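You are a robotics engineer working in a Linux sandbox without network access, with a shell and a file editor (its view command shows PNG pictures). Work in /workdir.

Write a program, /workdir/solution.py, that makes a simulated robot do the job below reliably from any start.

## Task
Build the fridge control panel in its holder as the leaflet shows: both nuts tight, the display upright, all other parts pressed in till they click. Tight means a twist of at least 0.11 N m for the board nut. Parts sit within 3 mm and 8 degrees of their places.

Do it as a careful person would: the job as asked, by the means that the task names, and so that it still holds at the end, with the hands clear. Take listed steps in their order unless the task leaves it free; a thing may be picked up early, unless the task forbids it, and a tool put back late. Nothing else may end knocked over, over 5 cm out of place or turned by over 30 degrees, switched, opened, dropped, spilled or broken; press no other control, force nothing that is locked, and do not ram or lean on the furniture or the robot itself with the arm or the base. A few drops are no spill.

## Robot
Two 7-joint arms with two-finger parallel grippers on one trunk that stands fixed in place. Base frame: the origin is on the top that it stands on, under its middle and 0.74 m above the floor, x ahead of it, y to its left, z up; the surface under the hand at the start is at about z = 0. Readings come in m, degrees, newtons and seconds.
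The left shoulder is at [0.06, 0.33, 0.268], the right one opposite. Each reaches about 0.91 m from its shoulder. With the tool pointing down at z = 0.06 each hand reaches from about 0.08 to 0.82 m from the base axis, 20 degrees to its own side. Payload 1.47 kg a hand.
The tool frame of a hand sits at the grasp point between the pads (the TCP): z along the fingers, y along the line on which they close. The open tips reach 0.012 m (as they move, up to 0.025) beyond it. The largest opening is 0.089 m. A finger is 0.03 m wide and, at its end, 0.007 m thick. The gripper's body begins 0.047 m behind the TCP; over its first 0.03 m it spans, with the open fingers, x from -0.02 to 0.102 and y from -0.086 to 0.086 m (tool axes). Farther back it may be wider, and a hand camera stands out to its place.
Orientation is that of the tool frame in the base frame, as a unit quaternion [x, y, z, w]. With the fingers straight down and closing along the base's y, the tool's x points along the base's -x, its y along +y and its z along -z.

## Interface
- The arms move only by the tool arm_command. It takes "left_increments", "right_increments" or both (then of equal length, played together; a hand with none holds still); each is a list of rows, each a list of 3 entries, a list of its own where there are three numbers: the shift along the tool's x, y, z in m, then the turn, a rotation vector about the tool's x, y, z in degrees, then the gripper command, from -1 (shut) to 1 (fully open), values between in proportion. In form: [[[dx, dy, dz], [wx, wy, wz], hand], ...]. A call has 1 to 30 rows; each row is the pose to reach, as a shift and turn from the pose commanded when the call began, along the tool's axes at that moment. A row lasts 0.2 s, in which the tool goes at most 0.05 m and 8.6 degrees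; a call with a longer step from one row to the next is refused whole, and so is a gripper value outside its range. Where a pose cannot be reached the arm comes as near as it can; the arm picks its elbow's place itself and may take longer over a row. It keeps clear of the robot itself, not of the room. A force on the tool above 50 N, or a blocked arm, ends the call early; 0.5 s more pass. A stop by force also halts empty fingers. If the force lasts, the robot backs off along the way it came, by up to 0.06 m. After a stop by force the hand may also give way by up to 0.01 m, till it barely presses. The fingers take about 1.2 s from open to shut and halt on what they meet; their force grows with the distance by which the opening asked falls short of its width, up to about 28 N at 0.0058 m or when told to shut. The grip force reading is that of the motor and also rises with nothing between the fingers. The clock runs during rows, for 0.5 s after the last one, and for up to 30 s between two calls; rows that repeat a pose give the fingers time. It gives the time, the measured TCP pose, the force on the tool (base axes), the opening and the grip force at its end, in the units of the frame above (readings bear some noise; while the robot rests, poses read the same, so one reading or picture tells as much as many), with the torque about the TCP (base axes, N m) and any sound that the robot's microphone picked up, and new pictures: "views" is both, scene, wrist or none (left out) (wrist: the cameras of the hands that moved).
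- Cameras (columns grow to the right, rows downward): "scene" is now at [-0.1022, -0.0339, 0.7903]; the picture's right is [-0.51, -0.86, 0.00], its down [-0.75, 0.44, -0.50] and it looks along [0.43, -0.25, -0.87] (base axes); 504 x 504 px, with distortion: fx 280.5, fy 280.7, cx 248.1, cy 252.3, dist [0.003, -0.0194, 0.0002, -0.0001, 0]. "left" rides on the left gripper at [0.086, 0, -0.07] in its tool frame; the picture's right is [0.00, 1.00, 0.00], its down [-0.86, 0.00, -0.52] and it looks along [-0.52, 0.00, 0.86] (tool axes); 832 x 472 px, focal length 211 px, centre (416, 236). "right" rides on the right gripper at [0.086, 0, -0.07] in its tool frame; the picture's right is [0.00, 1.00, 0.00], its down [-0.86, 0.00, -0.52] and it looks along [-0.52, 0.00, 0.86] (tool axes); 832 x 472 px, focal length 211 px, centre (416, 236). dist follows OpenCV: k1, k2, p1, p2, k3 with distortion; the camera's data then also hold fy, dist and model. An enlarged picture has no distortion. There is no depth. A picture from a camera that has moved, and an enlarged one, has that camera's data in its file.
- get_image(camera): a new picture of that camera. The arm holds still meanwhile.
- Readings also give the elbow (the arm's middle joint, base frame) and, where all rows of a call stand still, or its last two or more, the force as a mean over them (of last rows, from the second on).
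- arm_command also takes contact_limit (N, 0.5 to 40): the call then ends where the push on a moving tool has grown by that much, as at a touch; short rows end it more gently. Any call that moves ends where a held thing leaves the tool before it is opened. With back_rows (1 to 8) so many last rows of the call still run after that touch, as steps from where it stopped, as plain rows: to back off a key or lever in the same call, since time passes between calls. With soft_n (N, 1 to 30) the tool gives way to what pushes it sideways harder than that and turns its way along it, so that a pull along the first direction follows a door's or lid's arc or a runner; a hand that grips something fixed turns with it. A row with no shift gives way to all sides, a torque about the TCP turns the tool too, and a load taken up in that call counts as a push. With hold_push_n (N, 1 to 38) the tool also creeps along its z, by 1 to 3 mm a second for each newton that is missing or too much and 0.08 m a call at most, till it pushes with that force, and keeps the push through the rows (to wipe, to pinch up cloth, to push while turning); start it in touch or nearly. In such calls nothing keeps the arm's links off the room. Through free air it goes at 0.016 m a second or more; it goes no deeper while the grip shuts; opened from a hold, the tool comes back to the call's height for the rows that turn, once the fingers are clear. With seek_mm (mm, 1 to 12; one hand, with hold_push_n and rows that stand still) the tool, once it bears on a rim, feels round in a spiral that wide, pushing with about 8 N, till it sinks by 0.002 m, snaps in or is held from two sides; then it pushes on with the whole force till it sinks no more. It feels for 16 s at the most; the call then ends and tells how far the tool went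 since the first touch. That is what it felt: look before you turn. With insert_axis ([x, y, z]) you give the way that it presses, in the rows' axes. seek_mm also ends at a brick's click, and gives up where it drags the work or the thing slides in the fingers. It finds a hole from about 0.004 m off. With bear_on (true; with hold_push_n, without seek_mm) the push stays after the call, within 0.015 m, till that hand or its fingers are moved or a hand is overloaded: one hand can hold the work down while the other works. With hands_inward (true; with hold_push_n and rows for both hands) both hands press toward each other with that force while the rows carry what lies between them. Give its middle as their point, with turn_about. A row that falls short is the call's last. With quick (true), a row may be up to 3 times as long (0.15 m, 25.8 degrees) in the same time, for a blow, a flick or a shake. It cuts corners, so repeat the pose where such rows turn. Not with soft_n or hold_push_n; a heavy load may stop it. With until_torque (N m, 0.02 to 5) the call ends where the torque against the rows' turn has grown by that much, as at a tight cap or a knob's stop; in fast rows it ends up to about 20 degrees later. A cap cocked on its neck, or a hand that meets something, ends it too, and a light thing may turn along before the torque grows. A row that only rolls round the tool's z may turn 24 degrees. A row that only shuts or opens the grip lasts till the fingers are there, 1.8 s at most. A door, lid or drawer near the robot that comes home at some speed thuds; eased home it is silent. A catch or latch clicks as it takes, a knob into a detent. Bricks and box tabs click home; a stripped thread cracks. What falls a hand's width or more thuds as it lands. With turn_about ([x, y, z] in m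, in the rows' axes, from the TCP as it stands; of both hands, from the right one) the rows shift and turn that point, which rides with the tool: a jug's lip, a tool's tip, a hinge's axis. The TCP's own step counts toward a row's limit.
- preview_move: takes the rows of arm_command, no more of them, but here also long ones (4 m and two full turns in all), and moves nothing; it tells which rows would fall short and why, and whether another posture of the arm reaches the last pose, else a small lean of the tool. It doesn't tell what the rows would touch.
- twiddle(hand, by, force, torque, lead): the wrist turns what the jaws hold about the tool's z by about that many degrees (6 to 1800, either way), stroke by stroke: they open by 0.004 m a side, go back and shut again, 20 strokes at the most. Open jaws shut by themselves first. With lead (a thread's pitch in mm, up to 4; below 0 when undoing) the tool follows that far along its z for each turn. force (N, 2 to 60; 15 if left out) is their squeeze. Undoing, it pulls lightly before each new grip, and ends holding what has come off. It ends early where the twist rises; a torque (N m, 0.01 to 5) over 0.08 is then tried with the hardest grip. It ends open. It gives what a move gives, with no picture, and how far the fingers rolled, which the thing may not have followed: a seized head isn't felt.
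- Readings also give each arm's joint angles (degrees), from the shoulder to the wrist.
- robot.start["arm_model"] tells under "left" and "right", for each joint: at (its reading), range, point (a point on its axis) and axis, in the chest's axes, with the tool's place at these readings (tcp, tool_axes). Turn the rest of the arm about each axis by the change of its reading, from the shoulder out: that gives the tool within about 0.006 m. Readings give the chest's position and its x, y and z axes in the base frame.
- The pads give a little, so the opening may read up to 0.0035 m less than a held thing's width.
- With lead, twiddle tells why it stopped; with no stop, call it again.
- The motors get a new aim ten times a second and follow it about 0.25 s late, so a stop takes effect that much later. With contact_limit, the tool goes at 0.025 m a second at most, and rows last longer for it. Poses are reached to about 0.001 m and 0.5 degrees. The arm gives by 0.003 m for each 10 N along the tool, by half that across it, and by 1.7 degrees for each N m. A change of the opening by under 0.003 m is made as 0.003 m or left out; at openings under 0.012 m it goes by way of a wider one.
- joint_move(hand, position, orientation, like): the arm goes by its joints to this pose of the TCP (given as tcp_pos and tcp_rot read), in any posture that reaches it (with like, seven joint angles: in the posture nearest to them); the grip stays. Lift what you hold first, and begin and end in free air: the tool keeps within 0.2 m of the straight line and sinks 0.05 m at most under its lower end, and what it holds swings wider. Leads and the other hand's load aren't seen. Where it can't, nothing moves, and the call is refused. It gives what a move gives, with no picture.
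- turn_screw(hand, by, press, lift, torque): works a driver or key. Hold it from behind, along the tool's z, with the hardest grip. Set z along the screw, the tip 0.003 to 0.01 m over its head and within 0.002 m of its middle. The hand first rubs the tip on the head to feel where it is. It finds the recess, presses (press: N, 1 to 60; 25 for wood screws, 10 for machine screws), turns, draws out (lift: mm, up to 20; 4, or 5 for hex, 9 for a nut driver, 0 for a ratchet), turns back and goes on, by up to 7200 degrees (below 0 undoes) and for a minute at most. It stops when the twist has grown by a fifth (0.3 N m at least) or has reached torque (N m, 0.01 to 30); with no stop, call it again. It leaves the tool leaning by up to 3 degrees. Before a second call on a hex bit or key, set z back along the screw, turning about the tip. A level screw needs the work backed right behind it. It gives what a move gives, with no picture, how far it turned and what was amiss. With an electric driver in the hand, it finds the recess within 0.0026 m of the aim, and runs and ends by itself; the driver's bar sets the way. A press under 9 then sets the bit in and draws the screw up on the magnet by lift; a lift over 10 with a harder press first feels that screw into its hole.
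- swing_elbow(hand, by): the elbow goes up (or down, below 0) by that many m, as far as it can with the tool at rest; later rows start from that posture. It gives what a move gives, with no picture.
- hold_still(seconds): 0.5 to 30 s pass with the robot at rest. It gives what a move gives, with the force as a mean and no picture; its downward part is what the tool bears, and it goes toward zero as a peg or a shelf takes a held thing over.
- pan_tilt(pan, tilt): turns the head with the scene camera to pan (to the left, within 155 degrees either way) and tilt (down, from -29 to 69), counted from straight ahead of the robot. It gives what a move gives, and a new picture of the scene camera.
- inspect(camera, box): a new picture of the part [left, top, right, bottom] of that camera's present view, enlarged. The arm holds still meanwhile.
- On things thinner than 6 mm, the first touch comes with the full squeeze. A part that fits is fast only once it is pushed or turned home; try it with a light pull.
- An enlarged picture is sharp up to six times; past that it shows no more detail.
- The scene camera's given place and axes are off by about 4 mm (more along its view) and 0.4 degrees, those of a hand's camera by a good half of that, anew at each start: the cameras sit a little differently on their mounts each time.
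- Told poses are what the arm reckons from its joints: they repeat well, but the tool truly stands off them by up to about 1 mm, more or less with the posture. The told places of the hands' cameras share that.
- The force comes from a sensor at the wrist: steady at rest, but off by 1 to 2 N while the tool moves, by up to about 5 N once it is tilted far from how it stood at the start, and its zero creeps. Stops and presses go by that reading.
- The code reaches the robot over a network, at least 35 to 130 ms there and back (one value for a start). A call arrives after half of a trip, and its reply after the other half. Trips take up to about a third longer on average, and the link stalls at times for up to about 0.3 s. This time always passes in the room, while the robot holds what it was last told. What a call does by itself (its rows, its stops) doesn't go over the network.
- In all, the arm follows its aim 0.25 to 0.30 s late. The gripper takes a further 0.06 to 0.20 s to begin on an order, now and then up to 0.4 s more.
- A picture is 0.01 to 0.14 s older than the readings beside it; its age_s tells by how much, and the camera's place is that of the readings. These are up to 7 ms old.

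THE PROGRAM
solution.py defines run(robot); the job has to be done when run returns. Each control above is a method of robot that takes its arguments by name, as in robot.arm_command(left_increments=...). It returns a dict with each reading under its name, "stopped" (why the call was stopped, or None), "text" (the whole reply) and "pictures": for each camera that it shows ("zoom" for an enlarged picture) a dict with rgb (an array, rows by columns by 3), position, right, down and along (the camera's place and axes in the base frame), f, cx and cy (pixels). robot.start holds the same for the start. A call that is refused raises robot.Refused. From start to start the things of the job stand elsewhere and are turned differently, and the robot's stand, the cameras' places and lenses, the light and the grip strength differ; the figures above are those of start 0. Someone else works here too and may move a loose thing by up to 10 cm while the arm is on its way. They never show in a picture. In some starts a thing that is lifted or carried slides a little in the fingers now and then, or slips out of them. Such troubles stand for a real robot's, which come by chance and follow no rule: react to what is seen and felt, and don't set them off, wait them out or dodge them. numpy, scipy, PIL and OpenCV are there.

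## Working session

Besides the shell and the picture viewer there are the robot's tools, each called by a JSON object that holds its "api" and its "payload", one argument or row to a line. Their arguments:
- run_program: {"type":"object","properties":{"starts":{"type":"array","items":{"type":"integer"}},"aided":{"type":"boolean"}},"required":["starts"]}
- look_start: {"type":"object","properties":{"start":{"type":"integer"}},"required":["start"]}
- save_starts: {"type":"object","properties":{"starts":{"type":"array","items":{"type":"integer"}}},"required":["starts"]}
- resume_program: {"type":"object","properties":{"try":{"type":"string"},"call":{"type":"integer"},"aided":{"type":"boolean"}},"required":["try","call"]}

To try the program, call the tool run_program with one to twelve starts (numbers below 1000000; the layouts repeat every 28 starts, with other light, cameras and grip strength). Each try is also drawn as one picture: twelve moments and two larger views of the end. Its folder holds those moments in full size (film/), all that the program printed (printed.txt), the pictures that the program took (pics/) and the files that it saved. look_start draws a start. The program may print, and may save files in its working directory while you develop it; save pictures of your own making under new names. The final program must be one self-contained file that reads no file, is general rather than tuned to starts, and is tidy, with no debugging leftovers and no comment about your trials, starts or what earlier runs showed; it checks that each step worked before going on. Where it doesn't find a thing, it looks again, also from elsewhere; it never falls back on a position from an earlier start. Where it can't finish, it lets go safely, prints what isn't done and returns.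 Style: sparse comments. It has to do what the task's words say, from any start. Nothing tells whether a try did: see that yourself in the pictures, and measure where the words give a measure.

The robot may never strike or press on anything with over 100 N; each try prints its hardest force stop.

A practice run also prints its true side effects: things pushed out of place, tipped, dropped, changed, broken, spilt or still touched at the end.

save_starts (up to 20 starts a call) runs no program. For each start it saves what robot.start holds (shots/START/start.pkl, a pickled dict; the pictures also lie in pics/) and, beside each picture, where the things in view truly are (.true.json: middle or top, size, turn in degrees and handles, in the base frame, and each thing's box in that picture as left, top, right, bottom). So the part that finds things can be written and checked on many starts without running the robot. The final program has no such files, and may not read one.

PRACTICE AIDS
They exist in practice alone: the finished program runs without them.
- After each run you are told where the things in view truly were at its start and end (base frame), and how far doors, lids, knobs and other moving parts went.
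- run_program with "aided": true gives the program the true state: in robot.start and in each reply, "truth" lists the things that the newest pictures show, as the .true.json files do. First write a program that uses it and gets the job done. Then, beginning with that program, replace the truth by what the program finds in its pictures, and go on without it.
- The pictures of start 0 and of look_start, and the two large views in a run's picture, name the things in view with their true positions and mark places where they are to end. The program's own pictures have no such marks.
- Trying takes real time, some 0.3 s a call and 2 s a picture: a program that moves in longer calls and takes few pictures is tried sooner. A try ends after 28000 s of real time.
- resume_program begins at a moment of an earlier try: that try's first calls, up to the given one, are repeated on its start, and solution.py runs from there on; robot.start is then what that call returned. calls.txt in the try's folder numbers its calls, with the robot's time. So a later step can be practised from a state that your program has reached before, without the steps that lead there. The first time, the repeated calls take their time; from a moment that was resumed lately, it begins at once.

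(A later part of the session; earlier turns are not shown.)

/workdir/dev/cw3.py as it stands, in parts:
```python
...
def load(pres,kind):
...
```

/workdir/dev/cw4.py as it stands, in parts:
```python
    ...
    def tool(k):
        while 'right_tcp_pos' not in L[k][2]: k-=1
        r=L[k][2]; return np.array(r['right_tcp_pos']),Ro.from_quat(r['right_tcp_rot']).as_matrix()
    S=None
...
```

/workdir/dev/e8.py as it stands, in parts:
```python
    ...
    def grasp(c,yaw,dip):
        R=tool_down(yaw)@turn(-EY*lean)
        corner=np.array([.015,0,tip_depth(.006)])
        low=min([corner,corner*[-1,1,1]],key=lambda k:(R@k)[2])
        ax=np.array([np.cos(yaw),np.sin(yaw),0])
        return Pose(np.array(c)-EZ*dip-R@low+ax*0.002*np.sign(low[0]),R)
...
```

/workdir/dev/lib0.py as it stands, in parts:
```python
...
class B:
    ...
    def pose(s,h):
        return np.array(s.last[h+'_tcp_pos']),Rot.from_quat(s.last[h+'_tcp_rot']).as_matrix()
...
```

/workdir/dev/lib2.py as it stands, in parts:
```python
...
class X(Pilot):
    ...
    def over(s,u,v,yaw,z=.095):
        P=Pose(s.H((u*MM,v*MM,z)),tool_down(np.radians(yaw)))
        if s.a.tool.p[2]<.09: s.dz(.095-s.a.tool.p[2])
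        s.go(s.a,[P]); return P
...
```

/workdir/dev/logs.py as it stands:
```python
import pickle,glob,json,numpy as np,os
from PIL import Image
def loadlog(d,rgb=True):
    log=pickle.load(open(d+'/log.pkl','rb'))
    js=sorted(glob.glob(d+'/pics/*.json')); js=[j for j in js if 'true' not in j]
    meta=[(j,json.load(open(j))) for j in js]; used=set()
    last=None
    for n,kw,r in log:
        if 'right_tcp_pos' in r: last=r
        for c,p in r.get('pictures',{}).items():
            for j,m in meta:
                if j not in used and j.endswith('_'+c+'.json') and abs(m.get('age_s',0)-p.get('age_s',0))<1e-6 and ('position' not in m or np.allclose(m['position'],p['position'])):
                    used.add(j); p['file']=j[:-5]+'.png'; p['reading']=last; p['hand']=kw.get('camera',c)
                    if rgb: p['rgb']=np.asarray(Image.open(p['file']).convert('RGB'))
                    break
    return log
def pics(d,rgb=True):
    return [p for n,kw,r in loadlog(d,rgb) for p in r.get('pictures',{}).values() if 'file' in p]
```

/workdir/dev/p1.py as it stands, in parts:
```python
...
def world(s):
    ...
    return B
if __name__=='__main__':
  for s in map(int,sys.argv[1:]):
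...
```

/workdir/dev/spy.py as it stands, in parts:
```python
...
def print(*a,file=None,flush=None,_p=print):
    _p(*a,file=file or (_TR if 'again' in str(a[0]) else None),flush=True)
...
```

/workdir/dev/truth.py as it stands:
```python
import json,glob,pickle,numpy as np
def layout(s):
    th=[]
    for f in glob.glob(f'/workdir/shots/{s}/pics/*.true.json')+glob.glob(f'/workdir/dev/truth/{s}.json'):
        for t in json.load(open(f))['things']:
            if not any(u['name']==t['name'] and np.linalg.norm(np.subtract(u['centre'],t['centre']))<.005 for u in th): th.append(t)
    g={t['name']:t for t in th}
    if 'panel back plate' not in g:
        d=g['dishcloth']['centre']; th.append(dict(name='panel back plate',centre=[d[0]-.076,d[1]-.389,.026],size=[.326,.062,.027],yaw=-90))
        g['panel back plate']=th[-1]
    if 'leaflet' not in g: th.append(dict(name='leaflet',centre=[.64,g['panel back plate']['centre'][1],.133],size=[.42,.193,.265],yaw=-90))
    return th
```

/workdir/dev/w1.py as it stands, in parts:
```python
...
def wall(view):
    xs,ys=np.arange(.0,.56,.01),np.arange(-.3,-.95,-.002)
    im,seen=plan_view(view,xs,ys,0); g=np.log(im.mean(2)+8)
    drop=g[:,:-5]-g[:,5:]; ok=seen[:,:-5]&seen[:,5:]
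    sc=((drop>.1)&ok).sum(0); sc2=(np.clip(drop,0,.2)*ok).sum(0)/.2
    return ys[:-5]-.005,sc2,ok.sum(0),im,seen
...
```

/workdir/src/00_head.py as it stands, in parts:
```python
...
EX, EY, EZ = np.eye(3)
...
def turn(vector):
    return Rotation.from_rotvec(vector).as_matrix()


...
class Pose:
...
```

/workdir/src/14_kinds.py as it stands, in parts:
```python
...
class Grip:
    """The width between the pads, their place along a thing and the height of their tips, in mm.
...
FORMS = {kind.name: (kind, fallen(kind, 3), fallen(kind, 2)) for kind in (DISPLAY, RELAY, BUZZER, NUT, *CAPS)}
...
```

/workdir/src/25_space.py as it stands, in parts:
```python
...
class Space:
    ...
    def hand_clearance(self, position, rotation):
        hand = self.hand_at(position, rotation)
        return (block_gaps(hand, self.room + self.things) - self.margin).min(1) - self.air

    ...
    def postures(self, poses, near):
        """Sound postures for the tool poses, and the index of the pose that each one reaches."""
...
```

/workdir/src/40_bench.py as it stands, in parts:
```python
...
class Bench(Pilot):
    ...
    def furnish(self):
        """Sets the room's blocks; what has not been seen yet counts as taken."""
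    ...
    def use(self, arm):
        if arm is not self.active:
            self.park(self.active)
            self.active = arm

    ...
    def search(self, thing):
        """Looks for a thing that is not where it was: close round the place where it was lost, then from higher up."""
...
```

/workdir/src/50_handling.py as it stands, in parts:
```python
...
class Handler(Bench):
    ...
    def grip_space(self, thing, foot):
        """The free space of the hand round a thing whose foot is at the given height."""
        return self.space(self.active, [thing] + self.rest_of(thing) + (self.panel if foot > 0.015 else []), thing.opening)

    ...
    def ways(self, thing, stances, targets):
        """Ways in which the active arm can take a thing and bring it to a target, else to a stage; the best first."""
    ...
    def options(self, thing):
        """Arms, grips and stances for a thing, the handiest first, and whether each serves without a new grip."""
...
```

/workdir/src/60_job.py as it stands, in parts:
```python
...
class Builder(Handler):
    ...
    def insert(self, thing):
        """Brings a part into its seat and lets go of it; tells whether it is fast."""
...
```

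```bash
cd /workdir; cat dev/common.py; cat > dev/p3.py <<'E'
# feasible board options per layout
from p1 import *
ROLL={13:('033_start209',21),26:('033_start222',24)}
def true_board(B,s):
    th=B.board
    if s in ROLL:
        d,deg=ROLL[s]; L=pickle.load(open(f'/workdir/runs/{d}/log.pkl','rb'))
        k=[int(l.split()[0]) for l in open(f'/workdir/runs/{d}/trace.txt') if 'take == board' in l][0]
        M=Rotation.from_quat(L[k][2]['right_tcp_rot']).as_matrix(); y=M[:,1]*np.sign(M[:,1]@th.pose.R[:,1])
        R=th.pose.R@turn(EX*np.sign(y[2])*np.radians(deg)); c=th.pose.p+EZ*.013
        th.pose=Pose(c-R[:,2]*.013,R)
if __name__=='__main__':
  for s in map(int,sys.argv[1:]):
    B=world(s); true_board(B,s); th=B.board; seat=B.seats[th]; print('layout',s,th.pose.p,np.degrees(th.pose.tilt))
    for arm in (B.right,B.left):
        B.use(arm)
        for g in [Grip(30.1,4,3),Grip(30.1,24,3),Grip(26.1,-62,3),Grip(11.5,65,3),Grip(11.5,78,3),Grip(11.5,91,3),Grip(11.5,104,3),Grip(5,65,12,levels=True),Grip(5,91,12,levels=True)]:
            o=[]
            for sp in (13,6):
              for lean in (0,25,-20):
                th.grip=replace(g,spare=sp); w=B.ways(th,[(h,lean,0) for h in (0,180)],[seat.pose])
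                if w: o.append(f'{sp}/{lean}:{len(w)}'+'f'*int(abs(w[0].first[4])>1.6)+'F'*int(abs(w[0].last[4])>1.6))
            print('  ',arm.side,g.width,g.along,o,flush=True)
E
(python dev/p3.py 7 13 1 > /tmp/a.txt 2>&1 & python dev/p3.py 26 15 > /tmp/b.txt 2>&1; wait); cat /tmp/a.txt /tmp/b.txt | grep -v "\[\]"
```

```text
import sys,glob,os,pickle,json
sys.path.insert(0,'/workdir/dev')
from logs import *
from PIL import Image
for _f in sorted(glob.glob('/workdir/src/*.py')): exec(compile(open(_f).read(),_f,'exec'),globals())
np.set_printoptions(precision=4,suppress=True,linewidth=200)
def bright(rgb): return (255*(rgb/255.)**0.7).astype(np.uint8)
def draw(fit,view,k=1,im=None):
    if im is None: im=cv2.resize(bright(view.rgb),None,fx=k,fy=k,interpolation=cv2.INTER_CUBIC)
    for s,h in zip(fit.sightings,fit.hits):
        if s.view is view:
            for p,ok in zip(s.pixels(fit.x),h):
                cv2.circle(im,tuple(np.rint(((p+0.5)*k-0.5)*16).astype(int).tolist()),12,(0,255,255) if ok>0.3 else (255,0,0),-1,cv2.LINE_AA,4)
    return im
def tile(ims,cols,out,scale=1):
    w=max(i.shape[1] for i in ims); h=max(i.shape[0] for i in ims)
    S=np.zeros((h*((len(ims)+cols-1)//cols),w*cols,3),np.uint8)
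    for k,i in enumerate(ims): S[k//cols*h:k//cols*h+i.shape[0],k%cols*w:k%cols*w+i.shape[1]]=i
    if scale!=1: S=cv2.resize(S,None,fx=scale,fy=scale,interpolation=cv2.INTER_AREA)
    Image.fromarray(S).save(out)
def ortho(view,pose,z,u0,u1,v0,v1,s=6,grid=10):
    U,V=np.meshgrid(np.arange(u0,u1,1/s),np.arange(v1,v0,-1/s))
    m=view.project(pose(np.stack([U,V,U*0+z],-1)*MM)).astype(np.float32)
    im=bright(cv2.remap(view.rgb,m,None,cv2.INTER_CUBIC))
    if grid:
        for k in range(int(np.ceil(u0/grid)),int(u1/grid)+1):
            x=int(round((k*grid-u0)*s)); cv2.putText(im,str(k*grid),(x+2,12),0,0.4,(255,255,0))
            for j in range(int(np.ceil(v0/grid)),int(v1/grid)+1):
                cv2.circle(im,(x,int(round((v1-j*grid)*s))),1,(255,0,255),-1)
    return im
def loadpic(f):
    j=json.load(open(f.replace('.png','.json'))); j={k:(np.array(v) if isinstance(v,list) else v) for k,v in j.items()}
    j['rgb']=np.asarray(Image.open(f).convert('RGB')); j['file']=f; return j
layout 7 [ 0.159 -0.28   0.012] 8.537736462515939e-07
   right 30.1 24 ['13/25:8F', '6/25:8F', '6/-20:3fF']
   right 11.5 65 ['13/0:6f', '13/25:8F', '13/-20:5F', '6/0:6f', '6/25:8F', '6/-20:5F']
   right 11.5 78 ['13/0:8f', '13/25:8F', '13/-20:9F', '6/0:8f', '6/25:8F', '6/-20:9F']
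   right 11.5 91 ['13/0:4f', '13/25:8F', '13/-20:8F', '6/0:4f', '6/25:8F', '6/-20:8F']
   right 11.5 104 ['13/25:8', '13/-20:9F', '6/25:8', '6/-20:9F']
   right 5 65 ['13/0:5f', '13/25:8F', '13/-20:9F', '6/0:5f', '6/25:8F', '6/-20:9F']
   right 5 91 ['13/0:6fF', '13/25:8', '13/-20:9', '6/0:6fF', '6/25:8', '6/-20:9']
layout 13 [ 0.1976 -0.2254  0.0079] 21.0
   right 30.1 24 ['13/0:1f', '6/0:1f']
   right 11.5 65 ['13/0:5f', '13/25:2', '13/-20:4', '6/0:5f', '6/25:2', '6/-20:4']
   right 11.5 78 ['13/0:6f', '13/25:2', '13/-20:4', '6/0:6f', '6/25:2', '6/-20:4']
   right 11.5 91 ['13/0:8f', '13/25:5', '13/-20:4', '6/0:8f', '6/25:5', '6/-20:4']
   right 11.5 104 ['13/25:5', '13/-20:4', '6/25:5', '6/-20:4']
   right 5 65 ['13/0:2', '13/25:10', '13/-20:11', '6/0:2', '6/25:10', '6/-20:11']
   right 5 91 ['13/0:2', '13/25:10', '13/-20:11', '6/0:2', '6/25:10', '6/-20:11']
   left 30.1 24 ['13/-20:2', '6/-20:2']
   left 11.5 65 ['13/25:1', '13/-20:2', '6/25:1', '6/-20:2']
   left 11.5 78 ['13/-20:2', '6/-20:2']
   left 11.5 91 ['13/-20:1', '6/-20:1']
   left 5 65 ['13/0:8', '13/-20:13', '6/0:8', '6/-20:13']
   left 5 91 ['13/0:8', '6/0:8']
layout 1 [ 0.106 -0.027  0.   ] 1.2074182697257333e-06
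   right 26.1 -62 ['13/-20:1f', '6/-20:1f']
   right 11.5 65 ['13/25:6', '13/-20:7', '6/25:6', '6/-20:7']
   right 11.5 78 ['13/25:2', '13/-20:6', '6/25:2', '6/-20:6']
   right 11.5 91 ['13/0:18', '13/25:2', '13/-20:5', '6/0:18', '6/25:2', '6/-20:5']
   right 11.5 104 ['13/0:20', '13/25:2', '13/-20:3', '6/0:20', '6/25:2', '6/-20:3']
   right 5 65 ['13/25:2', '13/-20:6', '6/25:2', '6/-20:6']
   right 5 91 ['13/0:19', '13/25:2', '13/-20:3', '6/0:19', '6/25:2', '6/-20:3']
   left 26.1 -62 ['13/0:2', '6/0:2']
   left 11.5 65 ['13/25:4f', '13/-20:2f', '6/25:4f', '6/-20:2f']
   left 11.5 91 ['13/0:13', '6/0:13']
   left 11.5 104 ['13/0:13', '6/0:13']
   left 5 65 ['13/-20:2f', '6/-20:2f']
   left 5 91 ['13/0:13', '6/0:13']
26 no nut
layout 26 [ 0.1733 -0.3045  0.0081] 23.99999999999999
   right 11.5 104 ['13/0:1f', '6/0:1f']
   right 5 65 ['13/0:2f', '13/25:9', '13/-20:4f', '6/0:2f', '6/25:9', '6/-20:4f']
   right 5 91 ['13/0:8f', '13/25:8', '13/-20:7', '6/0:8f', '6/25:8', '6/-20:7']
15 no blue cap
layout 15 [ 0.191 -0.226  0.008] 0.0
   right 30.1 4 ['13/0:2f', '13/25:15', '13/-20:12', '6/0:2f', '6/25:15', '6/-20:12']
   right 30.1 24 ['13/25:15', '13/-20:15', '6/25:15', '6/-20:15']
   right 11.5 65 ['13/0:7', '13/25:14', '13/-20:14', '6/0:7', '6/25:14', '6/-20:14']
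   right 11.5 78 ['13/0:9', '13/25:15', '13/-20:16', '6/0:9', '6/25:15', '6/-20:16']
   right 11.5 91 ['13/0:9', '13/25:14', '13/-20:15', '6/0:9', '6/25:14', '6/-20:15']
   right 11.5 104 ['13/0:9', '13/25:14', '13/-20:13', '6/0:9', '6/25:14', '6/-20:13']
   right 5 65 ['13/0:9', '13/25:15', '13/-20:14', '6/0:9', '6/25:15', '6/-20:14']
   right 5 91 ['13/0:9', '13/25:15', '13/-20:17', '6/0:9', '6/25:15', '6/-20:17']
```

```bash
cd /workdir; cat > /tmp/t.py <<'E'
import glob,pickle,numpy as np
np.set_printoptions(precision=2,suppress=True,linewidth=200)
rows=[]
for d in sorted(glob.glob('runs/03[123]_start*')):
    L=pickle.load(open(d+'/log.pkl','rb')); acc={}
    for n,kw,r in L:
        T={t['name']:t for t in r.get('truth') or []}
        if all(k in T for k in('panel back plate','circuit board','panel cover')) and abs(T['panel cover']['centre'][2]-.035)<.0006:
            p=np.array(T['panel back plate']['centre'])
            acc.setdefault('v',[]).append(np.r_[(np.array(T['circuit board']['centre'])-p)[:2],(np.array(T['panel cover']['centre'])-p)[:2]]*1e3)
            for c,a in(('orange',52),('blue',78),('green',104)):
                t=T.get(c+' key cap')
                if t and abs(t['centre'][2]-.054)<.0006: acc.setdefault(c,[]).append((np.array(t['centre'])-p)[:2]*1e3+[0,a])
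    if 'v' in acc:
        v=np.mean(acc['v'],0); caps=[np.mean(acc[c],0) for c in('orange','blue','green') if c in acc]; c=np.mean(caps,0) if caps else np.zeros(2)*np.nan
        rows.append(np.r_[v,c]); print(d[5:],len(acc['v']),v[:2],v[2:],c)
R=np.array(rows); print('board,cover,caps - plate: mean',np.nanmean(R,0),'std',np.nanstd(R,0)); print('board-cover',(R[:,:2]-R[:,2:4]).mean(0),(R[:,:2]-R[:,2:4]).std(0),'caps-board',np.nanstd(R[:,4:]-R[:,:2],0),'caps-cover',np.nanstd(R[:,4:]-R[:,2:4],0))
E
python /tmp/t.py | tail -14; grep -n "cap\|cover" runs/033_start222/trace.txt | sed -n 1,30p | cut -c1-190
```

```text
032_start163 233 [1.  0.5] [0. 0.] [1.   0.58]
033_start204 131 [0.   0.02] [0. 0.] [0.   0.01]
033_start205 82 [0. 1.] [0. 0.] [-1.  1.]
033_start209 144 [ 1.   -1.32] [0. 0.] [ 1.   -1.44]
033_start210 236 [-1.  0.] [0. 0.] [nan nan]
033_start215 117 [-0.78 -0.98] [0. 0.] [-0.89 -0.99]
033_start217 84 [ 0.25 -1.  ] [0. 0.] [ 0.13 -1.  ]
033_start220 140 [0.33 0.  ] [0. 0.] [0.16 0.  ]
033_start221 104 [0.97 0.03] [0. 0.] [1.   0.12]
033_start222 442 [1. 0.] [0. 0.] [1. 0.]
033_start224 143 [-0.06 -0.92] [0. 0.] [ 0.19 -0.53]
033_start225 165 [0.73 0.78] [0. 0.] [1. 1.]
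board,cover,caps - plate: mean [ 0.34 -0.33  0.    0.    0.31 -0.3 ] std [0.64 0.65 0.   0.   0.78 0.67]
board-cover [ 0.34 -0.33] [0.64 0.65] caps-board [0.45 0.19] caps-cover [0.78 0.67]
1:  31 t41 survey holder[ 314.8 -164.2    0. ] board[ 172.7 -304.     9.2] cover[ 476.7 -207.9    0. ] fuse rest[478.3   7.7   0. ] fuse[477.8   7.4  11.8] display[ 318.2 -425.6    0. ] rela
221: 941 t1493   best sight cover s0.93 m0.95 n388 d[ 0.7 -0.6  0. ] tilt0.0  TRUE err[ 0.5  0.5 -0. ] yaw0.3 tilt0 z[0.0, 0.034]
223: 946 t1502 take == cover right g0,0,13 o56.1 lean0 q[ 14.   4.   3. 134.  -0.  42. 107.]
224: 949 t1505 measure_hold cover s0.82 hold[-0.3  0.1 42.7] TRUE err[ 0.7  0.4 -0.8] yaw0.1 tilt0 z[0.064, 0.098]
225: 952 t1508 measure_hold cover s0.85 hold[-0.2  0.3 42.8] TRUE err[ 0.3  0.4 -0.9] yaw0.2 tilt1 z[0.034, 0.069]
229: 963 t1525   refine cover s0.96 n347 d[-0.4 -0.1  0. ] tilt0.0  TRUE err[-0.3 -0.2  0. ] yaw0.2 tilt0 z[0.018, 0.052]
230: 967 t1531   best sight orange cap s0.96 m0.60 n66 d[ 0.1 -0.7  0. ] tilt0.0  TRUE err[-0.1 -0.2  0. ] yaw0.0 tilt0 z[0.0, 0.016]
232: 973 t1541 take == orange cap right g0,0,13 o14.7 lean0 q[-16. -20.   8. 161.   4.  40. 109.]
233: 975 t1543 measure_hold orange cap s0.00 hold[-0.   0.  33.3] TRUE err[-0.1 -0.2 -0.7] yaw0.0 tilt0 z[0.071, 0.087]
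234: 975 t1543   fit measure_base cover s0.99 n94 d[0.8 0.1 0. ] r[ 0.   0.  -0.1]  TRUE err[-0.2 -1.   0. ] yaw0.1 tilt0 z[0.018, 0.052]
236: 978 t1545 measure_hold orange cap s0.00 hold[-0.   0.  33.3] TRUE err[ 0.7  0.4 -1. ] yaw0.0 tilt0 z[0.056, 0.073]
237: 978 t1545   fit measure_base cover s0.97 n75 d[-0.2  0.3  0. ] r[ 0.  0. -0.]  TRUE err[ 0.1 -0.8  0. ] yaw0.1 tilt0 z[0.018, 0.052]
239: 987 t1553 measure_hold orange cap s0.00 hold[-0.   0.  33.3] TRUE err[ 0.7 -0.4 -0.3] yaw0.0 tilt0 z[0.056, 0.072]
240: 987 t1553   fit measure_base cover s0.97 n75 d[ 0.1 -0.1  0. ] r[ 0.  0. -0.]  TRUE err[-0.  -0.9  0. ] yaw0.0 tilt0 z[0.018, 0.052]
242: 998 t1563 measure_hold orange cap s0.00 hold[-0.   0.  33.3] TRUE err[ 0.1 -0.4 -0.7] yaw0.0 tilt0 z[0.056, 0.072]
243: 998 t1563   fit measure_base cover s0.85 n72 d[-0.1  0.2  0. ] r[0. 0. 0.]  TRUE err[ 0.2 -0.8  0. ] yaw0.1 tilt0 z[0.018, 0.052]
245:1007 t1571 measure_hold orange cap s0.00 hold[-0.   0.  33.3] TRUE err[ 0.5 -0.4 -0.7] yaw0.0 tilt0 z[0.056, 0.072]
246:1007 t1571   fit measure_base cover s0.94 n73 d[0. 0. 0.] r[0. 0. 0.]  TRUE err[ 0.2 -0.9  0. ] yaw0.1 tilt0 z[0.018, 0.052]
248:1015 t1578 measure_hold orange cap s0.00 hold[-0.   0.  33.3] TRUE err[ 0.1 -0.3 -0.4] yaw0.0 tilt0 z[0.056, 0.072]
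249:1015 t1578   fit measure_base cover s0.97 n74 d[-0.1 -0.   0. ] r[ 0.  0. -0.]  TRUE err[ 0.2 -0.8  0. ] yaw0.0 tilt0 z[0.018, 0.052]
251:1027 t1589 measure_hold orange cap s0.00 hold[-0.   0.  33.3] TRUE err[ 0.  -0.4 -0.9] yaw0.0 tilt0 z[0.057, 0.073]
252:1027 t1589   fit measure_base cover s0.96 n74 d[ 0.2 -0.   0. ] r[ 0.  0. -0.]  TRUE err[ 0.2 -1.  -0. ] yaw0.0 tilt0 z[0.018, 0.052]
256:1035 t1599   refine orange cap s0.72 n66 d[ 1. -0.  0.] tilt0.0  TRUE err[ 0.1 -1.  -0. ] yaw0.0 tilt0 z[0.046, 0.062]
257:1039 t1605   best sight blue cap s0.97 m0.60 n66 d[1.5 0.5 0. ] tilt0.0  TRUE err[1.4 1.1 0. ] yaw0.0 tilt0 z[0.0, 0.016]
259:1044 t1614 take == blue cap right g0,0,13 o14.7 lean0 q[  3. -16.   0. 156.   0.  41. -12.]
260:1046 t1616 measure_hold blue cap s0.00 hold[-1.  -0.1 33.1] TRUE err[-0.3  0.4 -0.9] yaw0.0 tilt0 z[0.074, 0.09]
261:1046 t1616   fit measure_base cover s0.98 n83 d[-2.  -0.8  0. ] r[ 0.  0. -0.]  TRUE err[-0.6  1.  -0. ] yaw-0.0 tilt0 z[0.018, 0.052]
263:1048 t1618 measure_hold blue cap s0.00 hold[-1.  -0.1 33.1] TRUE err[-0.5  0.2 -0.8] yaw0.0 tilt0 z[0.056, 0.072]
264:1048 t1618   fit measure_base cover s0.97 n70 d[-0.   0.1  0. ] r[0. 0. 0.]  TRUE err[-0.5  1.  -0. ] yaw0.0 tilt0 z[0.018, 0.052]
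266:1057 t1626 measure_hold blue cap s0.00 hold[-1.  -0.1 33.1] TRUE err[ 0.1  1.  -0.6] yaw0.0 tilt0 z[0.056, 0.072]
```

```bash
cd /workdir; cat > /tmp/t.py <<'E'
import sys; sys.path.insert(0,'dev')
from cw3 import *
for r in load(['033_start222'],'cap'):
    print(r['n'],r['ok'],'pin(u,v)',r['p'],'pt',r['pt'],'h',r['h'][:2]*1e3,'toolx',r['M'][:2,0])
    for t in r['t']: print('    ',t)
E
python /tmp/t.py; sed -n '300,330p' runs/033_start222/trace.txt | grep -v measure_ | cut -c1-160; python - <<'E'
import pickle
L=pickle.load(open('/workdir/runs/033_start222/log.pkl','rb'))
for t in [r for _,_,r in L[:1100] if r.get('truth')][-1]['truth']: print({k:v for k,v in t.items() if k!='box'})
E
```

```text
orange cap True pin(u,v) [0.3 0.9] pt [ 0.3 -0.9] h [-0.  0.] toolx [ 0. -1.]
     (array([-0.25, -0.32]), array([ 0.35, -0.12]), 6.3)
     (array([ 0.12, -0.5 ]), array([ 0.32, -0.9 ]), 6.4)
     (array([0.43, 0.41]), array([ 0.23, -0.19]), 6.8)
     (array([-1.4 ,  0.54]), array([-1.2 , -0.16]), 6.8)
     (array([-0.85, -0.81]), array([-0.45, -1.01]), 6.7)
     (array([0.22, 0.41]), array([-0.58,  0.61]), 2.1)
blue cap False pin(u,v) [-0.2  0.9] pt [0.2 0.9] h [-1.  -0.1] toolx [-0.  1.]
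     (array([-0.31, -0.15]), array([-0.85,  0.3 ]), 4.6)
     (array([-0.24,  0.32]), array([-0.74,  0.02]), 5.2)
     (array([-1.41, -0.13]), array([-1.01,  0.57]), 6.5)
     (array([1.27, 0.04]), array([1.37, 0.34]), 7.4)
     (array([-0.28,  1.41]), array([0.52, 1.61]), 6.6)
     (array([ 0.22, -1.4 ]), array([-0.54, -0.65]), 5.3)
blue cap False pin(u,v) [-0.6  0.7] pt [0.6 0.7] h [-0.7 -0. ] toolx [-0.  1.]
     (array([ 0.12, -0.16]), array([0.22, 0.64]), 6.8)
     (array([0.23, 0.2 ]), array([0.13, 0.5 ]), 6.8)
     (array([-0.6 ,  0.84]), array([-0.7 ,  0.84]), 5.7)
     (array([0.36, 0.08]), array([0.51, 0.53]), 6.5)
     (array([0.54, 0.67]), array([0.64, 1.47]), 7.2)
     (array([-0.29, -1.19]), array([ 0.1 , -0.39]), 7.4)
blue cap False pin(u,v) [-0.4  0.8] pt [0.4 0.8] h [-0.4 -0.1] toolx [-0.  1.]
     (array([-0.19,  0.01]), array([0.3 , 0.51]), 6.4)
     (array([-0.17, -0.51]), array([ 0.03, -0.41]), 6.0)
     (array([-1.18, -0.18]), array([-1.13, -0.02]), 6.4)
     (array([ 1.28, -0.11]), array([1.88, 0.49]), 5.7)
     (array([-0.44,  0.98]), array([-0.34,  1.28]), 7.0)
     (array([-0.71, -0.73]), array([-0.52, -0.13]), 5.9)
blue cap False pin(u,v) [-0.4  0.9] pt [0.4 0.9] h [-0.8 -0. ] toolx [-0.  1.]
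     (array([ 0.52, -0.16]), array([0.02, 0.34]), 7.7)
     (array([-0.33,  0.24]), array([-0.93,  0.14]), 6.2)
     (array([-1.17, -0.14]), array([-1.37, -0.04]), 5.9)
     (array([0.85, 0.07]), array([1.05, 0.47]), 7.5)
     (array([-0.14,  1.07]), array([-0.3 ,  1.62]), 6.6)
1128 t1717 sink 6.8 of 11 F[0.  0.2 0.8]
1134 t1722 sink 6.8 of 11 F[-0.3  0.2  0.8]
1143 t1730 sink 5.7 of 11 F[-0.2  0.2  0.8]
1155 t1741 sink 6.5 of 11 F[-0.2  0.3  0.9]
1165 t1750 sink 7.2 of 11 F[-0.3  0.2  1. ]
1174 t1758 sink 7.4 of 11 F[-0.4  0.3  1.1]
1175 t1758 RAISE fit Misfit the blue cap does not go into its place
Trying again: the blue cap does not go into its place.
1180 t1772 sink 16.2 of 26 F[-0.4  0.2  0.9]
1182 t1775 put_down 
1186 t1778 examine 0.04 1s blue cap/inverted [ 400.4 -254.1    0. ] TRUE err[0.4 0.9 0. ] yaw0.0 tilt0 z[0.0, 0.016]
1191 t1790   best sight blue cap/inverted s0.72 m0.60 n66 d[-0.8 -4.1  0. ] tilt0.0  TRUE err[-0.4 -3.3  0. ] yaw0.0 tilt0 z[0.0, 0.016]
1195 t1797 sink 0.3 of 18 F[ 0.4 -0.1  0.9]
1197 t1801 take == blue cap right g0,0,13 o14.7 lean58 q[ 44.  25.  -8. 117. -30.  88. 155.]
1202 t1816 sink 6.9 of 26 F[0.1 0.  1. ]
1204 t1820 tip_over /lying
1209 t1826 examine 0.04 2s blue cap [ 410.8 -120.6    0. ] TRUE err[-0.2  0.4  0. ] yaw0.0 tilt180 z[0.0, 0.016]
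1212 t1832   best sight blue cap s0.93 m0.60 n66 d[0.  0.3 0. ] tilt0.0  TRUE err[-0.2  0.7  0. ] yaw0.0 tilt180 z[0.0, 0.016]
1214 t1837 sink 0.4 of 18 F[0.  0.3 0.5]
1217 t1841 take == blue cap right g0,0,13 o14.7 lean0 q[ 24.  -0.   7. 139.  -0.  41. -89.]
{'name': 'circuit board', 'centre': [0.317, -0.164, 0.039], 'size': [0.3, 0.042, 0.026], 'yaw': -90.0, 'tilt': 0, 'foot_top_z': [0.026, 0.052]}
{'name': 'board nut', 'centre': [0.316, -0.302, 0.034], 'size': [0.02, 0.019, 0.011], 'yaw': -132.0, 'tilt': 0, 'foot_top_z': [0.029, 0.04]}
{'name': 'board nut', 'centre': [0.316, -0.026, 0.034], 'size': [0.02, 0.019, 0.011], 'yaw': 133.0, 'tilt': 0, 'foot_top_z': [0.029, 0.04]}
{'name': 'fuse', 'centre': [0.317, -0.066, 0.038], 'size': [0.032, 0.006, 0.006], 'yaw': -90.0, 'tilt': 16, 'foot_top_z': [0.034, 0.042]}
{'name': 'relay', 'centre': [0.317, -0.102, 0.038], 'size': [0.02, 0.02, 0.018], 'yaw': 0.0, 'tilt': 0, 'foot_top_z': [0.029, 0.047]}
{'name': 'buzzer', 'centre': [0.317, -0.132, 0.038], 'size': [0.016, 0.016, 0.017], 'yaw': 50.0, 'tilt': 0, 'foot_top_z': [0.029, 0.046]}
{'name': 'number display', 'centre': [0.317, -0.176, 0.038], 'size': [0.048, 0.024, 0.018], 'yaw': -90.0, 'tilt': 0, 'foot_top_z': [0.029, 0.047]}
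{'name': 'panel cover', 'centre': [0.316, -0.164, 0.035], 'size': [0.32, 0.056, 0.034], 'yaw': -90.0, 'tilt': 0, 'foot_top_z': [0.018, 0.052]}
{'name': 'orange key cap', 'centre': [0.317, -0.216, 0.054], 'size': [0.015, 0.015, 0.016], 'yaw': 46.0, 'tilt': 0, 'foot_top_z': [0.046, 0.062]}
{'name': 'blue key cap', 'centre': [0.401, -0.305, 0.008], 'size': [0.015, 0.015, 0.016], 'yaw': -48.0, 'tilt': 0, 'foot_top_z': [0.0, 0.016]}
{'name': 'green key cap', 'centre': [0.415, -0.162, 0.008], 'size': [0.015, 0.015, 0.016], 'yaw': 160.0, 'tilt': 0, 'foot_top_z': [0.0, 0.016]}
{'name': 'panel back plate', 'centre': [0.316, -0.164, 0.026], 'size': [0.326, 0.062, 0.027], 'yaw': -90.0, 'tilt': 0, 'foot_top_z': [0.012, 0.039]}
{'name': 'leaflet', 'centre': [0.625, -0.184, 0.133], 'size': [0.42, 0.193, 0.265], 'yaw': -91.0, 'tilt': 0, 'foot_top_z': [0.0, 0.265]}
{'name': 'board rest', 'centre': [0.214, -0.157, 0.006], 'size': [0.214, 0.05, 0.012], 'yaw': -91.0, 'tilt': 0, 'foot_top_z': [0.0, 0.012]}
{'name': 'fuse rest', 'centre': [0.479, 0.007, 0.007], 'size': [0.05, 0.03, 0.015], 'yaw': -81.0, 'tilt': 0, 'foot_top_z': [0.0, 0.015]}
{'name': 'scouring block', 'centre': [0.265, 0.346, 0.039], 'size': [0.056, 0.028, 0.078], 'yaw': 0.0, 'tilt': 0, 'foot_top_z': [0.0, 0.078]}
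```

```bash
cd /workdir; cat > /tmp/t.py <<'E'
import glob,pickle,numpy as np,re
np.set_printoptions(precision=2,suppress=True,linewidth=200)
rows=[]
for d in sorted(glob.glob('runs/03[123]_start*')):
    L=pickle.load(open(d+'/log.pkl','rb')); tr=open(d+'/trace.txt').read().split('\n')
    ks=[int(l.split()[0]) for l in tr if 'refine board' in l][-1:]+[int(l.split()[0]) for l in tr if 'refine nut' in l][:2]+[int(l.split()[0]) for l in tr if 'refine display' in l][-1:]
    if len(ks)<4: continue
    v=[]
    for k in ks:
        for j in range(k,0,-1):
            T={t['name']:t for t in L[j][2].get('truth') or []}
            if 'panel back plate' in T and 'circuit board' in T: break
        v.append((np.array(T['circuit board']['centre'])-T['panel back plate']['centre'])[:2]*1e3)
    rows.append(np.concatenate(v)); print(d[5:],rows[-1])
R=np.array(rows); print(R.mean(0),R.std(0)); print(np.corrcoef(R[:,0::2].T)); print(np.corrcoef(R[:,1::2].T))
E
python /tmp/t.py | tail -22; ls runs/033_start222; cat dev/e32.py; cat runs/034_start30/trace.txt | grep -i "seek\|TEXT" | cut -c1-330 | head
```

```text
032_start139 [-1.  1.  0.  0.  0.  0. -1.  0.]
032_start163 [1. 1. 1. 1. 1. 1. 1. 1.]
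033_start204 [1. 1. 0. 0. 0. 0. 0. 0.]
033_start205 [0. 0. 0. 1. 0. 1. 0. 0.]
033_start209 [ 1. -1.  1. -1.  1. -1.  1. -1.]
033_start210 [ 0.  1. -1.  0. -1.  0. -1.  0.]
033_start215 [ 0.  0.  0. -1. -1. -1. -1. -1.]
033_start217 [ 0.  0.  0.  0.  0. -1.  0. -1.]
033_start220 [0. 0. 0. 0. 0. 0. 0. 0.]
033_start221 [0. 0. 1. 0. 1. 0. 1. 0.]
033_start222 [ 1.  0.  1.  0.  1. -1.  1.  0.]
033_start224 [ 0.  0.  0.  0.  0. -1.  0. -1.]
033_start225 [0. 0. 1. 1. 0. 0. 0. 1.]
[ 0.31  0.    0.49 -0.06  0.37 -0.4   0.29 -0.31] [0.52 0.63 0.6  0.67 0.64 0.64 0.66 0.67]
[[1.   0.24 0.34 0.32]
 [0.24 1.   0.8  0.8 ]
 [0.34 0.8  1.   0.84]
 [0.32 0.8  0.84 1.  ]]
[[1.   0.34 0.35 0.34]
 [0.34 1.   0.74 0.79]
 [0.35 0.74 1.   0.71]
 [0.34 0.79 0.71 1.  ]]
calls.txt
ex.pkl
film.png
log.pkl
printed.txt
solution.py
trace.txt


# ---- experiment: seek
def _lower(self, seat):
    arm, thing = self.active, self.held
    if thing.kind.long: return _lo(self, seat)
    hover = (seat.rim + 4) * MM
    goal, pin = self.aim(seat, None)
    for k, shift in enumerate(((1.6, 1.0), (-0.5, -1.8), (0, 0))):
        arm.settle(goal.shifted(EZ * hover))
        goal, pin = self.aim(seat, pin)
        arm.settle(goal.shifted(EZ * hover + seat.pose.R @ (*shift, 0) * MM))
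        above = arm.sink(hover + MM, 0.001, 3) - MM
        t0, p0 = _S['t'], arm.tool.p
        r = arm.play([arm.tool] * 3, hold_push_n=(4, 8, 8)[k], seek_mm=(3, 4, 2)[k])
        _say('SEEK', thing.kind.name, shift, f"{_S['t']-t0:.1f}s", 'moved', (arm.tool.p - p0) * 1e3, 'rel', (arm.tool.p - goal.p) * 1e3, 'F', arm.force, r.get('heard'), r['stopped'],
             [l for l in r['text'].split('\n') if not l.startswith(('left_', 'right_', 'chest', 'head', 'time', 'truth'))][:3], _truth(thing.kind, arm.tool @ self.hold))
        if r.get('heard'):
            raise Stuck('in')
        if k == 2: return
        arm.shift(EZ * 2 * MM)
        arm.shift(EZ * (goal.p[2] + hover - arm.tool.p[2]), 0.004)
_lo = Builder.lower
Builder.lower = _lower
def _build(self):
    self.prepare()
    for thing in [self.board, self.buzzer, self.display, self.cover, *self.caps]:
        if thing is self.cover:
            global NUT_PAIR
            NUT_PAIR = PLATE
        try:
            self.install(thing)
        except Exception as e:
            _say('EXC', e); raise
Builder.build = _build
_fit = Builder.fit
def _fit2(self, thing, ud):
    seat = self.seats[thing]
    _ins = self.insert
    def ins(t):
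        try: return _ins(t)
        except Stuck:
            self.active.shift(EZ * 2 * MM); self.release(t.width + 8 * MM); return True
    self.insert = ins
    try: return _fit(self, thing, ud)
    finally: del self.insert
Builder.fit = _fit2
_S['calls'] = 500
  88 t128 SEEK buzzer (1.6, 1.0) 7.2s moved [-4.7  0.6  0.1] rel [-3.4 -1.   1.7] F [1.6 0.5 0.1] None stopped in row 3 (right hand): it sank and bears again, or is held from two sides; the commanded pose is now the measured one ["right joints allow a turn about the tool's z of: [100.0, -340.0]", 'the right tool went since the f
 101 t142 SEEK buzzer (-0.5, -1.8) 3.7s moved [ 1.4 -1.5 -4.8] rel [ 0.1 -1.   0.3] F [1.2 0.7 0.2] snap stopped in row 3 (right hand): it sank and bears again, or is held from two sides; the commanded pose is now the measured one ["right joints allow a turn about the tool's z of: [100.0, -340.0]", 'the right tool went since the
 129 t183 SEEK display (1.6, 1.0) 9.2s moved [-2.4  2.6 -3.6] rel [-0.3  1.3  1.3] F [ 0.5 -0.2  1.1] None stopped in row 3 (right hand): it sank and bears again, or is held from two sides; the commanded pose is now the measured one ["right joints allow a turn about the tool's z of: [100.0, -330.0]", 'the right tool went since t
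 140 t209 SEEK display (-0.5, -1.8) 17.2s moved [ 1.3 -0.5 -3.7] rel [-0.8 -0.1  1.1] F [10.4 -5.9  5.1] None None ["right joints allow a turn about the tool's z of: [100.0, -330.0]", 'the right tool went since the first touch: [0.0006, -0.0007, -0.0036]']  TRUE err[-0.3 -0.3 -0.9] yaw0.3 tilt1 z[0.03, 0.049]
 152 t237 SEEK display (0, 0) 17.2s moved [ 0.5 -3.9 -0.3] rel [ 0.8 -3.8  0.9] F [ 1.2 -2.7  9. ] None None ["right joints allow a turn about the tool's z of: [100.0, -330.0]", 'the right tool went since the first touch: [-0.0001, -0.004, -0.0001]']  TRUE err[-0.1 -0.1 -0. ] yaw-0.9 tilt0 z[0.03, 0.048]
```

```bash
cd /workdir; grep -n "orange" runs/033_start210/trace.txt | cut -c1-170 | sed -n 2,16p; head -1 runs/033_start210/trace.txt | grep -o "wall.*"; cat > dev/p4.py <<'E'
# options for a thing in a state saved by the spy: p4.py run index
from p1 import *
def state(d,i):
    n,idx,near,radius,known=pickle.load(open(f'/workdir/runs/{d}/ex.pkl','rb'))[i]
    B=world(int(d.split('start')[1])%28); import re
    B.wall=float(re.search(r'wall(\S+)',open(f'/workdir/runs/{d}/trace.txt').readline())[1]); B.furnish()
    for i,f,p,fit,st in known:
        t=B.things[i]; t.pose=p and Pose(*p); t.fitted=fit; t.strayed=st
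        if t.kind.name in FORMS: t.kind=FORMS[t.kind.name][f]
    th=B.things[idx]; th.pose=Pose(*near); return B,th
if __name__=='__main__':
    B,th=state(sys.argv[1],int(sys.argv[2])); print(th.kind.size,th.pose.p,np.degrees(th.pose.yaw),B.wall); th.pose.p[2]=0
    for arm,th.grip,stances,direct in B.options(th):
        B.use(arm); sp=B.grip_space(th,0); T=[th.pose@grasp(th,th.grip,s) for s in stances]
        c=sp.hand_clearance(np.array([t.p for t in T]),np.array([t.R for t in T]))
        if arm is B.right and c.max()>-.01: print(arm.side,th.grip.heading,th.grip.spare,stances[int(c.argmax())],(c.max()*1e3).round(1),len(sp.postures(T,arm.joints)[0]),len(B.over(th,T,0,arm.joints)[0]))
E
python dev/p4.py 033_start210 1
```

```text
136: 649 t1046   best sight orange cap s0.92 m0.60 n66 d[-0.1 -0.1  0. ] tilt0.0  TRUE err[-0.3 -0.5  0. ] yaw0.0 tilt0 z[0.0, 0.016]
138: 655 t1056 take == orange cap right g0,0,13 o14.7 lean25 q[ -2.   3.  -2. 149. 163. -50. -20.]
144: 672 t1078 examine 0.04 1s orange cap/lying [ 370.3 -496.7    0. ] TRUE err[ 0.3  0.3 -0.5] yaw81.0 tilt91 z[-0.001, 0.016]
145: 672 t1078 search orange cap/lying [ 370.3 -496.7    0. ] TRUE err[ 0.3  0.3 -0.5] yaw81.0 tilt91 z[-0.001, 0.016]
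146: 673 t1081 RAISE tip_over Trouble the orange cap is out of reach
147:Trying again: the orange cap is out of reach.
149: 677 t1083 examine 0.09 1s orange cap/lying [ 368.7 -495.2    4.5] TRUE err[-1.3  1.8  4. ] yaw81.1 tilt91 z[-0.001, 0.016]
150: 677 t1083 search orange cap/lying [ 368.7 -495.2    4.5] TRUE err[-1.3  1.8  4. ] yaw81.1 tilt91 z[-0.001, 0.016]
151: 678 t1085 RAISE tip_over Trouble the orange cap is out of reach
152:Trying again: the orange cap is out of reach.
154: 682 t1087 examine 0.09 1s orange cap/lying [ 368.  -495.     6.1] TRUE err[-2.   2.   5.6] yaw80.6 tilt91 z[-0.001, 0.016]
155: 682 t1087 search orange cap/lying [ 368.  -495.     6.1] TRUE err[-2.   2.   5.6] yaw80.6 tilt91 z[-0.001, 0.016]
156: 683 t1088 RAISE tip_over Trouble the orange cap is out of reach
157:Trying again: the orange cap is out of reach.
159: 687 t1090 examine 0.09 1s orange cap/lying [ 367.1 -493.8    9.2] TRUE err[-2.9  3.2  8.7] yaw83.3 tilt91 z[-0.001, 0.016]
wall-0.508 leaflet[540.9 -97.7   0. ]
14 no nut
(15, 15, 16) [ 0.3409 -0.392   0.0637] -120.11713353501774 -0.508
right 0 13 (0, 0, 0) 8.2 16 16
right 0 13 (0, 25, 0) 3.8 14 12
right 0 13 (180, -20, 0) 3.6 14 13
right 0 13 (180, 0, -11) 8.2 27 26
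right 0 13 (180, -35, 0) 4.0 13 13
right 0 6 (0, 0, 0) 8.0 16 16
right 0 6 (0, 25, 0) 3.6 14 12
right 0 6 (180, -20, 0) 3.5 14 13
right 0 6 (180, 0, -11) 8.0 27 26
right 0 6 (180, -35, 0) 3.8 13 13
```

```bash
cd /workdir; sed -i 's/c.max()>-.01/c.max()>-.03/' dev/p4.py; python dev/p4.py 033_start210 2; sed -n 136,144p runs/033_start210/trace.txt | cut -c1-200;  python - <<'E'
import re,glob
for d in sorted(glob.glob('/workdir/runs/03[123]_start*')):
    l=open(d+'/trace.txt').readline(); h=float(re.search(r'holder\[ *\S+ +(\S+)',l)[1]); w=float(re.search(r'wall(\S+)',l)[1]); print(round(w*1e3-h),end=' ')
E
```

```text
14 no nut
(np.float64(16.000000000000004), np.float64(15.000000000000004), np.float64(15.000000000000007)) [ 0.3729 -0.4982  0.    ] 9.837635268912152 -0.508
right 90 13 (180, 45, 0) -13.1 0 0
right 90 13 (180, 61, 0) -6.2 0 0
right 90 6 (180, 45, 0) -13.1 0 0
right 90 6 (180, 61, 0) -5.8 0 0
 649 t1046   best sight orange cap s0.92 m0.60 n66 d[-0.1 -0.1  0. ] tilt0.0  TRUE err[-0.3 -0.5  0. ] yaw0.0 tilt0 z[0.0, 0.016]
 652 t1052 sink 0.1 of 18 F[ 0.4  0.1 -0.7]
 655 t1056 take == orange cap right g0,0,13 o14.7 lean25 q[ -2.   3.  -2. 149. 163. -50. -20.]
 656 t1060 STOP joint_move stopped (right hand): the held thing left the tool; the commanded pose is now the measured one
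 656 t1060 RAISE put_down Trouble the right arm was stopped on its way
Trying again: the right arm was stopped on its way.
 657 t1062 fell_home False
 665 t1071 examine 0.09 1s NO TRUE err[-29.1 105.   63.7] yaw0.0 tilt91 z[-0.001, 0.016]
 672 t1078 examine 0.04 1s orange cap/lying [ 370.3 -496.7    0. ] TRUE err[ 0.3  0.3 -0.5] yaw81.0 tilt91 z[-0.001, 0.016]
-344 -344 -346 -347 -343 -338 -349 -344 -343 -346 -340 -347 -342 -341 -346 -347 -346 -343 -345 -343 -350 -341 -343 -346 -348 -348 -345 -344 -344 -342 -344 -345 -346 -346 -349 -345 
```

```bash
cd /workdir; cat > dev/cw5.py <<'E'
# base-fit error and pin offset along the view, split by heading
import sys,glob,re,pickle,numpy as np
from scipy.spatial.transform import Rotation as Ro
np.set_printoptions(precision=2,suppress=True,linewidth=200)
D={}
for pre in sys.argv[1:]:
  for d in sorted(glob.glob(f'runs/{pre}*')):
    L=pickle.load(open(d+'/log.pkl','rb')); name=None; seen=set()
    def tool(k):
        while 'right_tcp_pos' not in L[k][2]: k-=1
        return Ro.from_quat(L[k][2]['right_tcp_rot']).as_matrix()
    for l in open(d+'/trace.txt'):
        m=re.search(r'take == (.*?) (right|left)',l)
        if m: name=m[1].split()[-1]; cnt=0; e=None; h=None
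        q=re.search(r'TRUE err\[(.*?)\]',l)
        if 'measure_hold' in l and q: h=np.array(q[1].split(),float)
        if 'measure_base' in l and q and h is not None:
            M=tool(int(l.split()[0])); e=np.array(q[1].split(),float); cnt+=1; a=abs(M[1,0]); hd='u' if a>.85 else 'v' if a<.5 else 'd'
            if cnt<=2: D.setdefault((name,hd,f'base{cnt}'),[]).append(np.r_[(e@M)[:2],((h-e)@M)[:2]])
        m=re.search(r'fit aim .* d\[(.*?)\]',l)
        if m and e is not None:
            p=np.array(m[1].split(),float); D.setdefault((name,hd,'pin'),[]).append(np.r_[(np.array([p[1],-p[0],0])@M)[:2],0,0])
for k in sorted(D):
    if len(D[k])>3: print(k,len(D[k]),np.mean(D[k],0),np.std(D[k],0))
E
python dev/cw5.py 032 033
```

```text
('buzzer', 'u', 'base1') 29 [-0.22 -0.22  0.36 -0.04] [0.64 0.61 0.47 0.36]
('buzzer', 'u', 'base2') 29 [-0.28 -0.21  0.28 -0.04] [0.59 0.64 0.44 0.49]
('cap', 'u', 'base1') 70 [ 0.46 -0.19 -0.32  0.06] [0.6  0.44 0.54 0.68]
('cap', 'u', 'base2') 70 [ 0.51 -0.19 -0.4   0.02] [0.56 0.44 0.49 0.64]
('cap', 'u', 'pin') 70 [0.27 0.06 0.   0.  ] [0.47 0.67 0.   0.  ]
('display', 'u', 'base1') 25 [-0.29 -0.06  0.54 -0.02] [0.6  0.68 0.48 0.47]
('display', 'u', 'base2') 25 [-0.31 -0.09  0.57 -0.06] [0.62 0.62 0.56 0.5 ]
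('fuse', 'u', 'base1') 23 [ 0.3  -0.26 -0.16  0.24] [0.59 0.74 0.44 0.46]
('fuse', 'u', 'base2') 23 [ 0.23 -0.26 -0.14  0.23] [0.59 0.69 0.54 0.39]
('nut', 'u', 'base1') 46 [-0.11 -0.04  0.29 -0.08] [0.75 0.68 0.5  0.67]
('nut', 'u', 'base2') 46 [-0.04 -0.01  0.26 -0.06] [0.81 0.65 0.64 0.58]
('nut', 'u', 'pin') 46 [0.34 0.18 0.   0.  ] [0.58 0.64 0.   0.  ]
('relay', 'u', 'base1') 23 [-0.22  0.18  0.12 -0.16] [0.66 0.68 0.42 0.56]
('relay', 'u', 'base2') 23 [-0.25  0.11  0.05 -0.23] [0.63 0.64 0.47 0.52]
```

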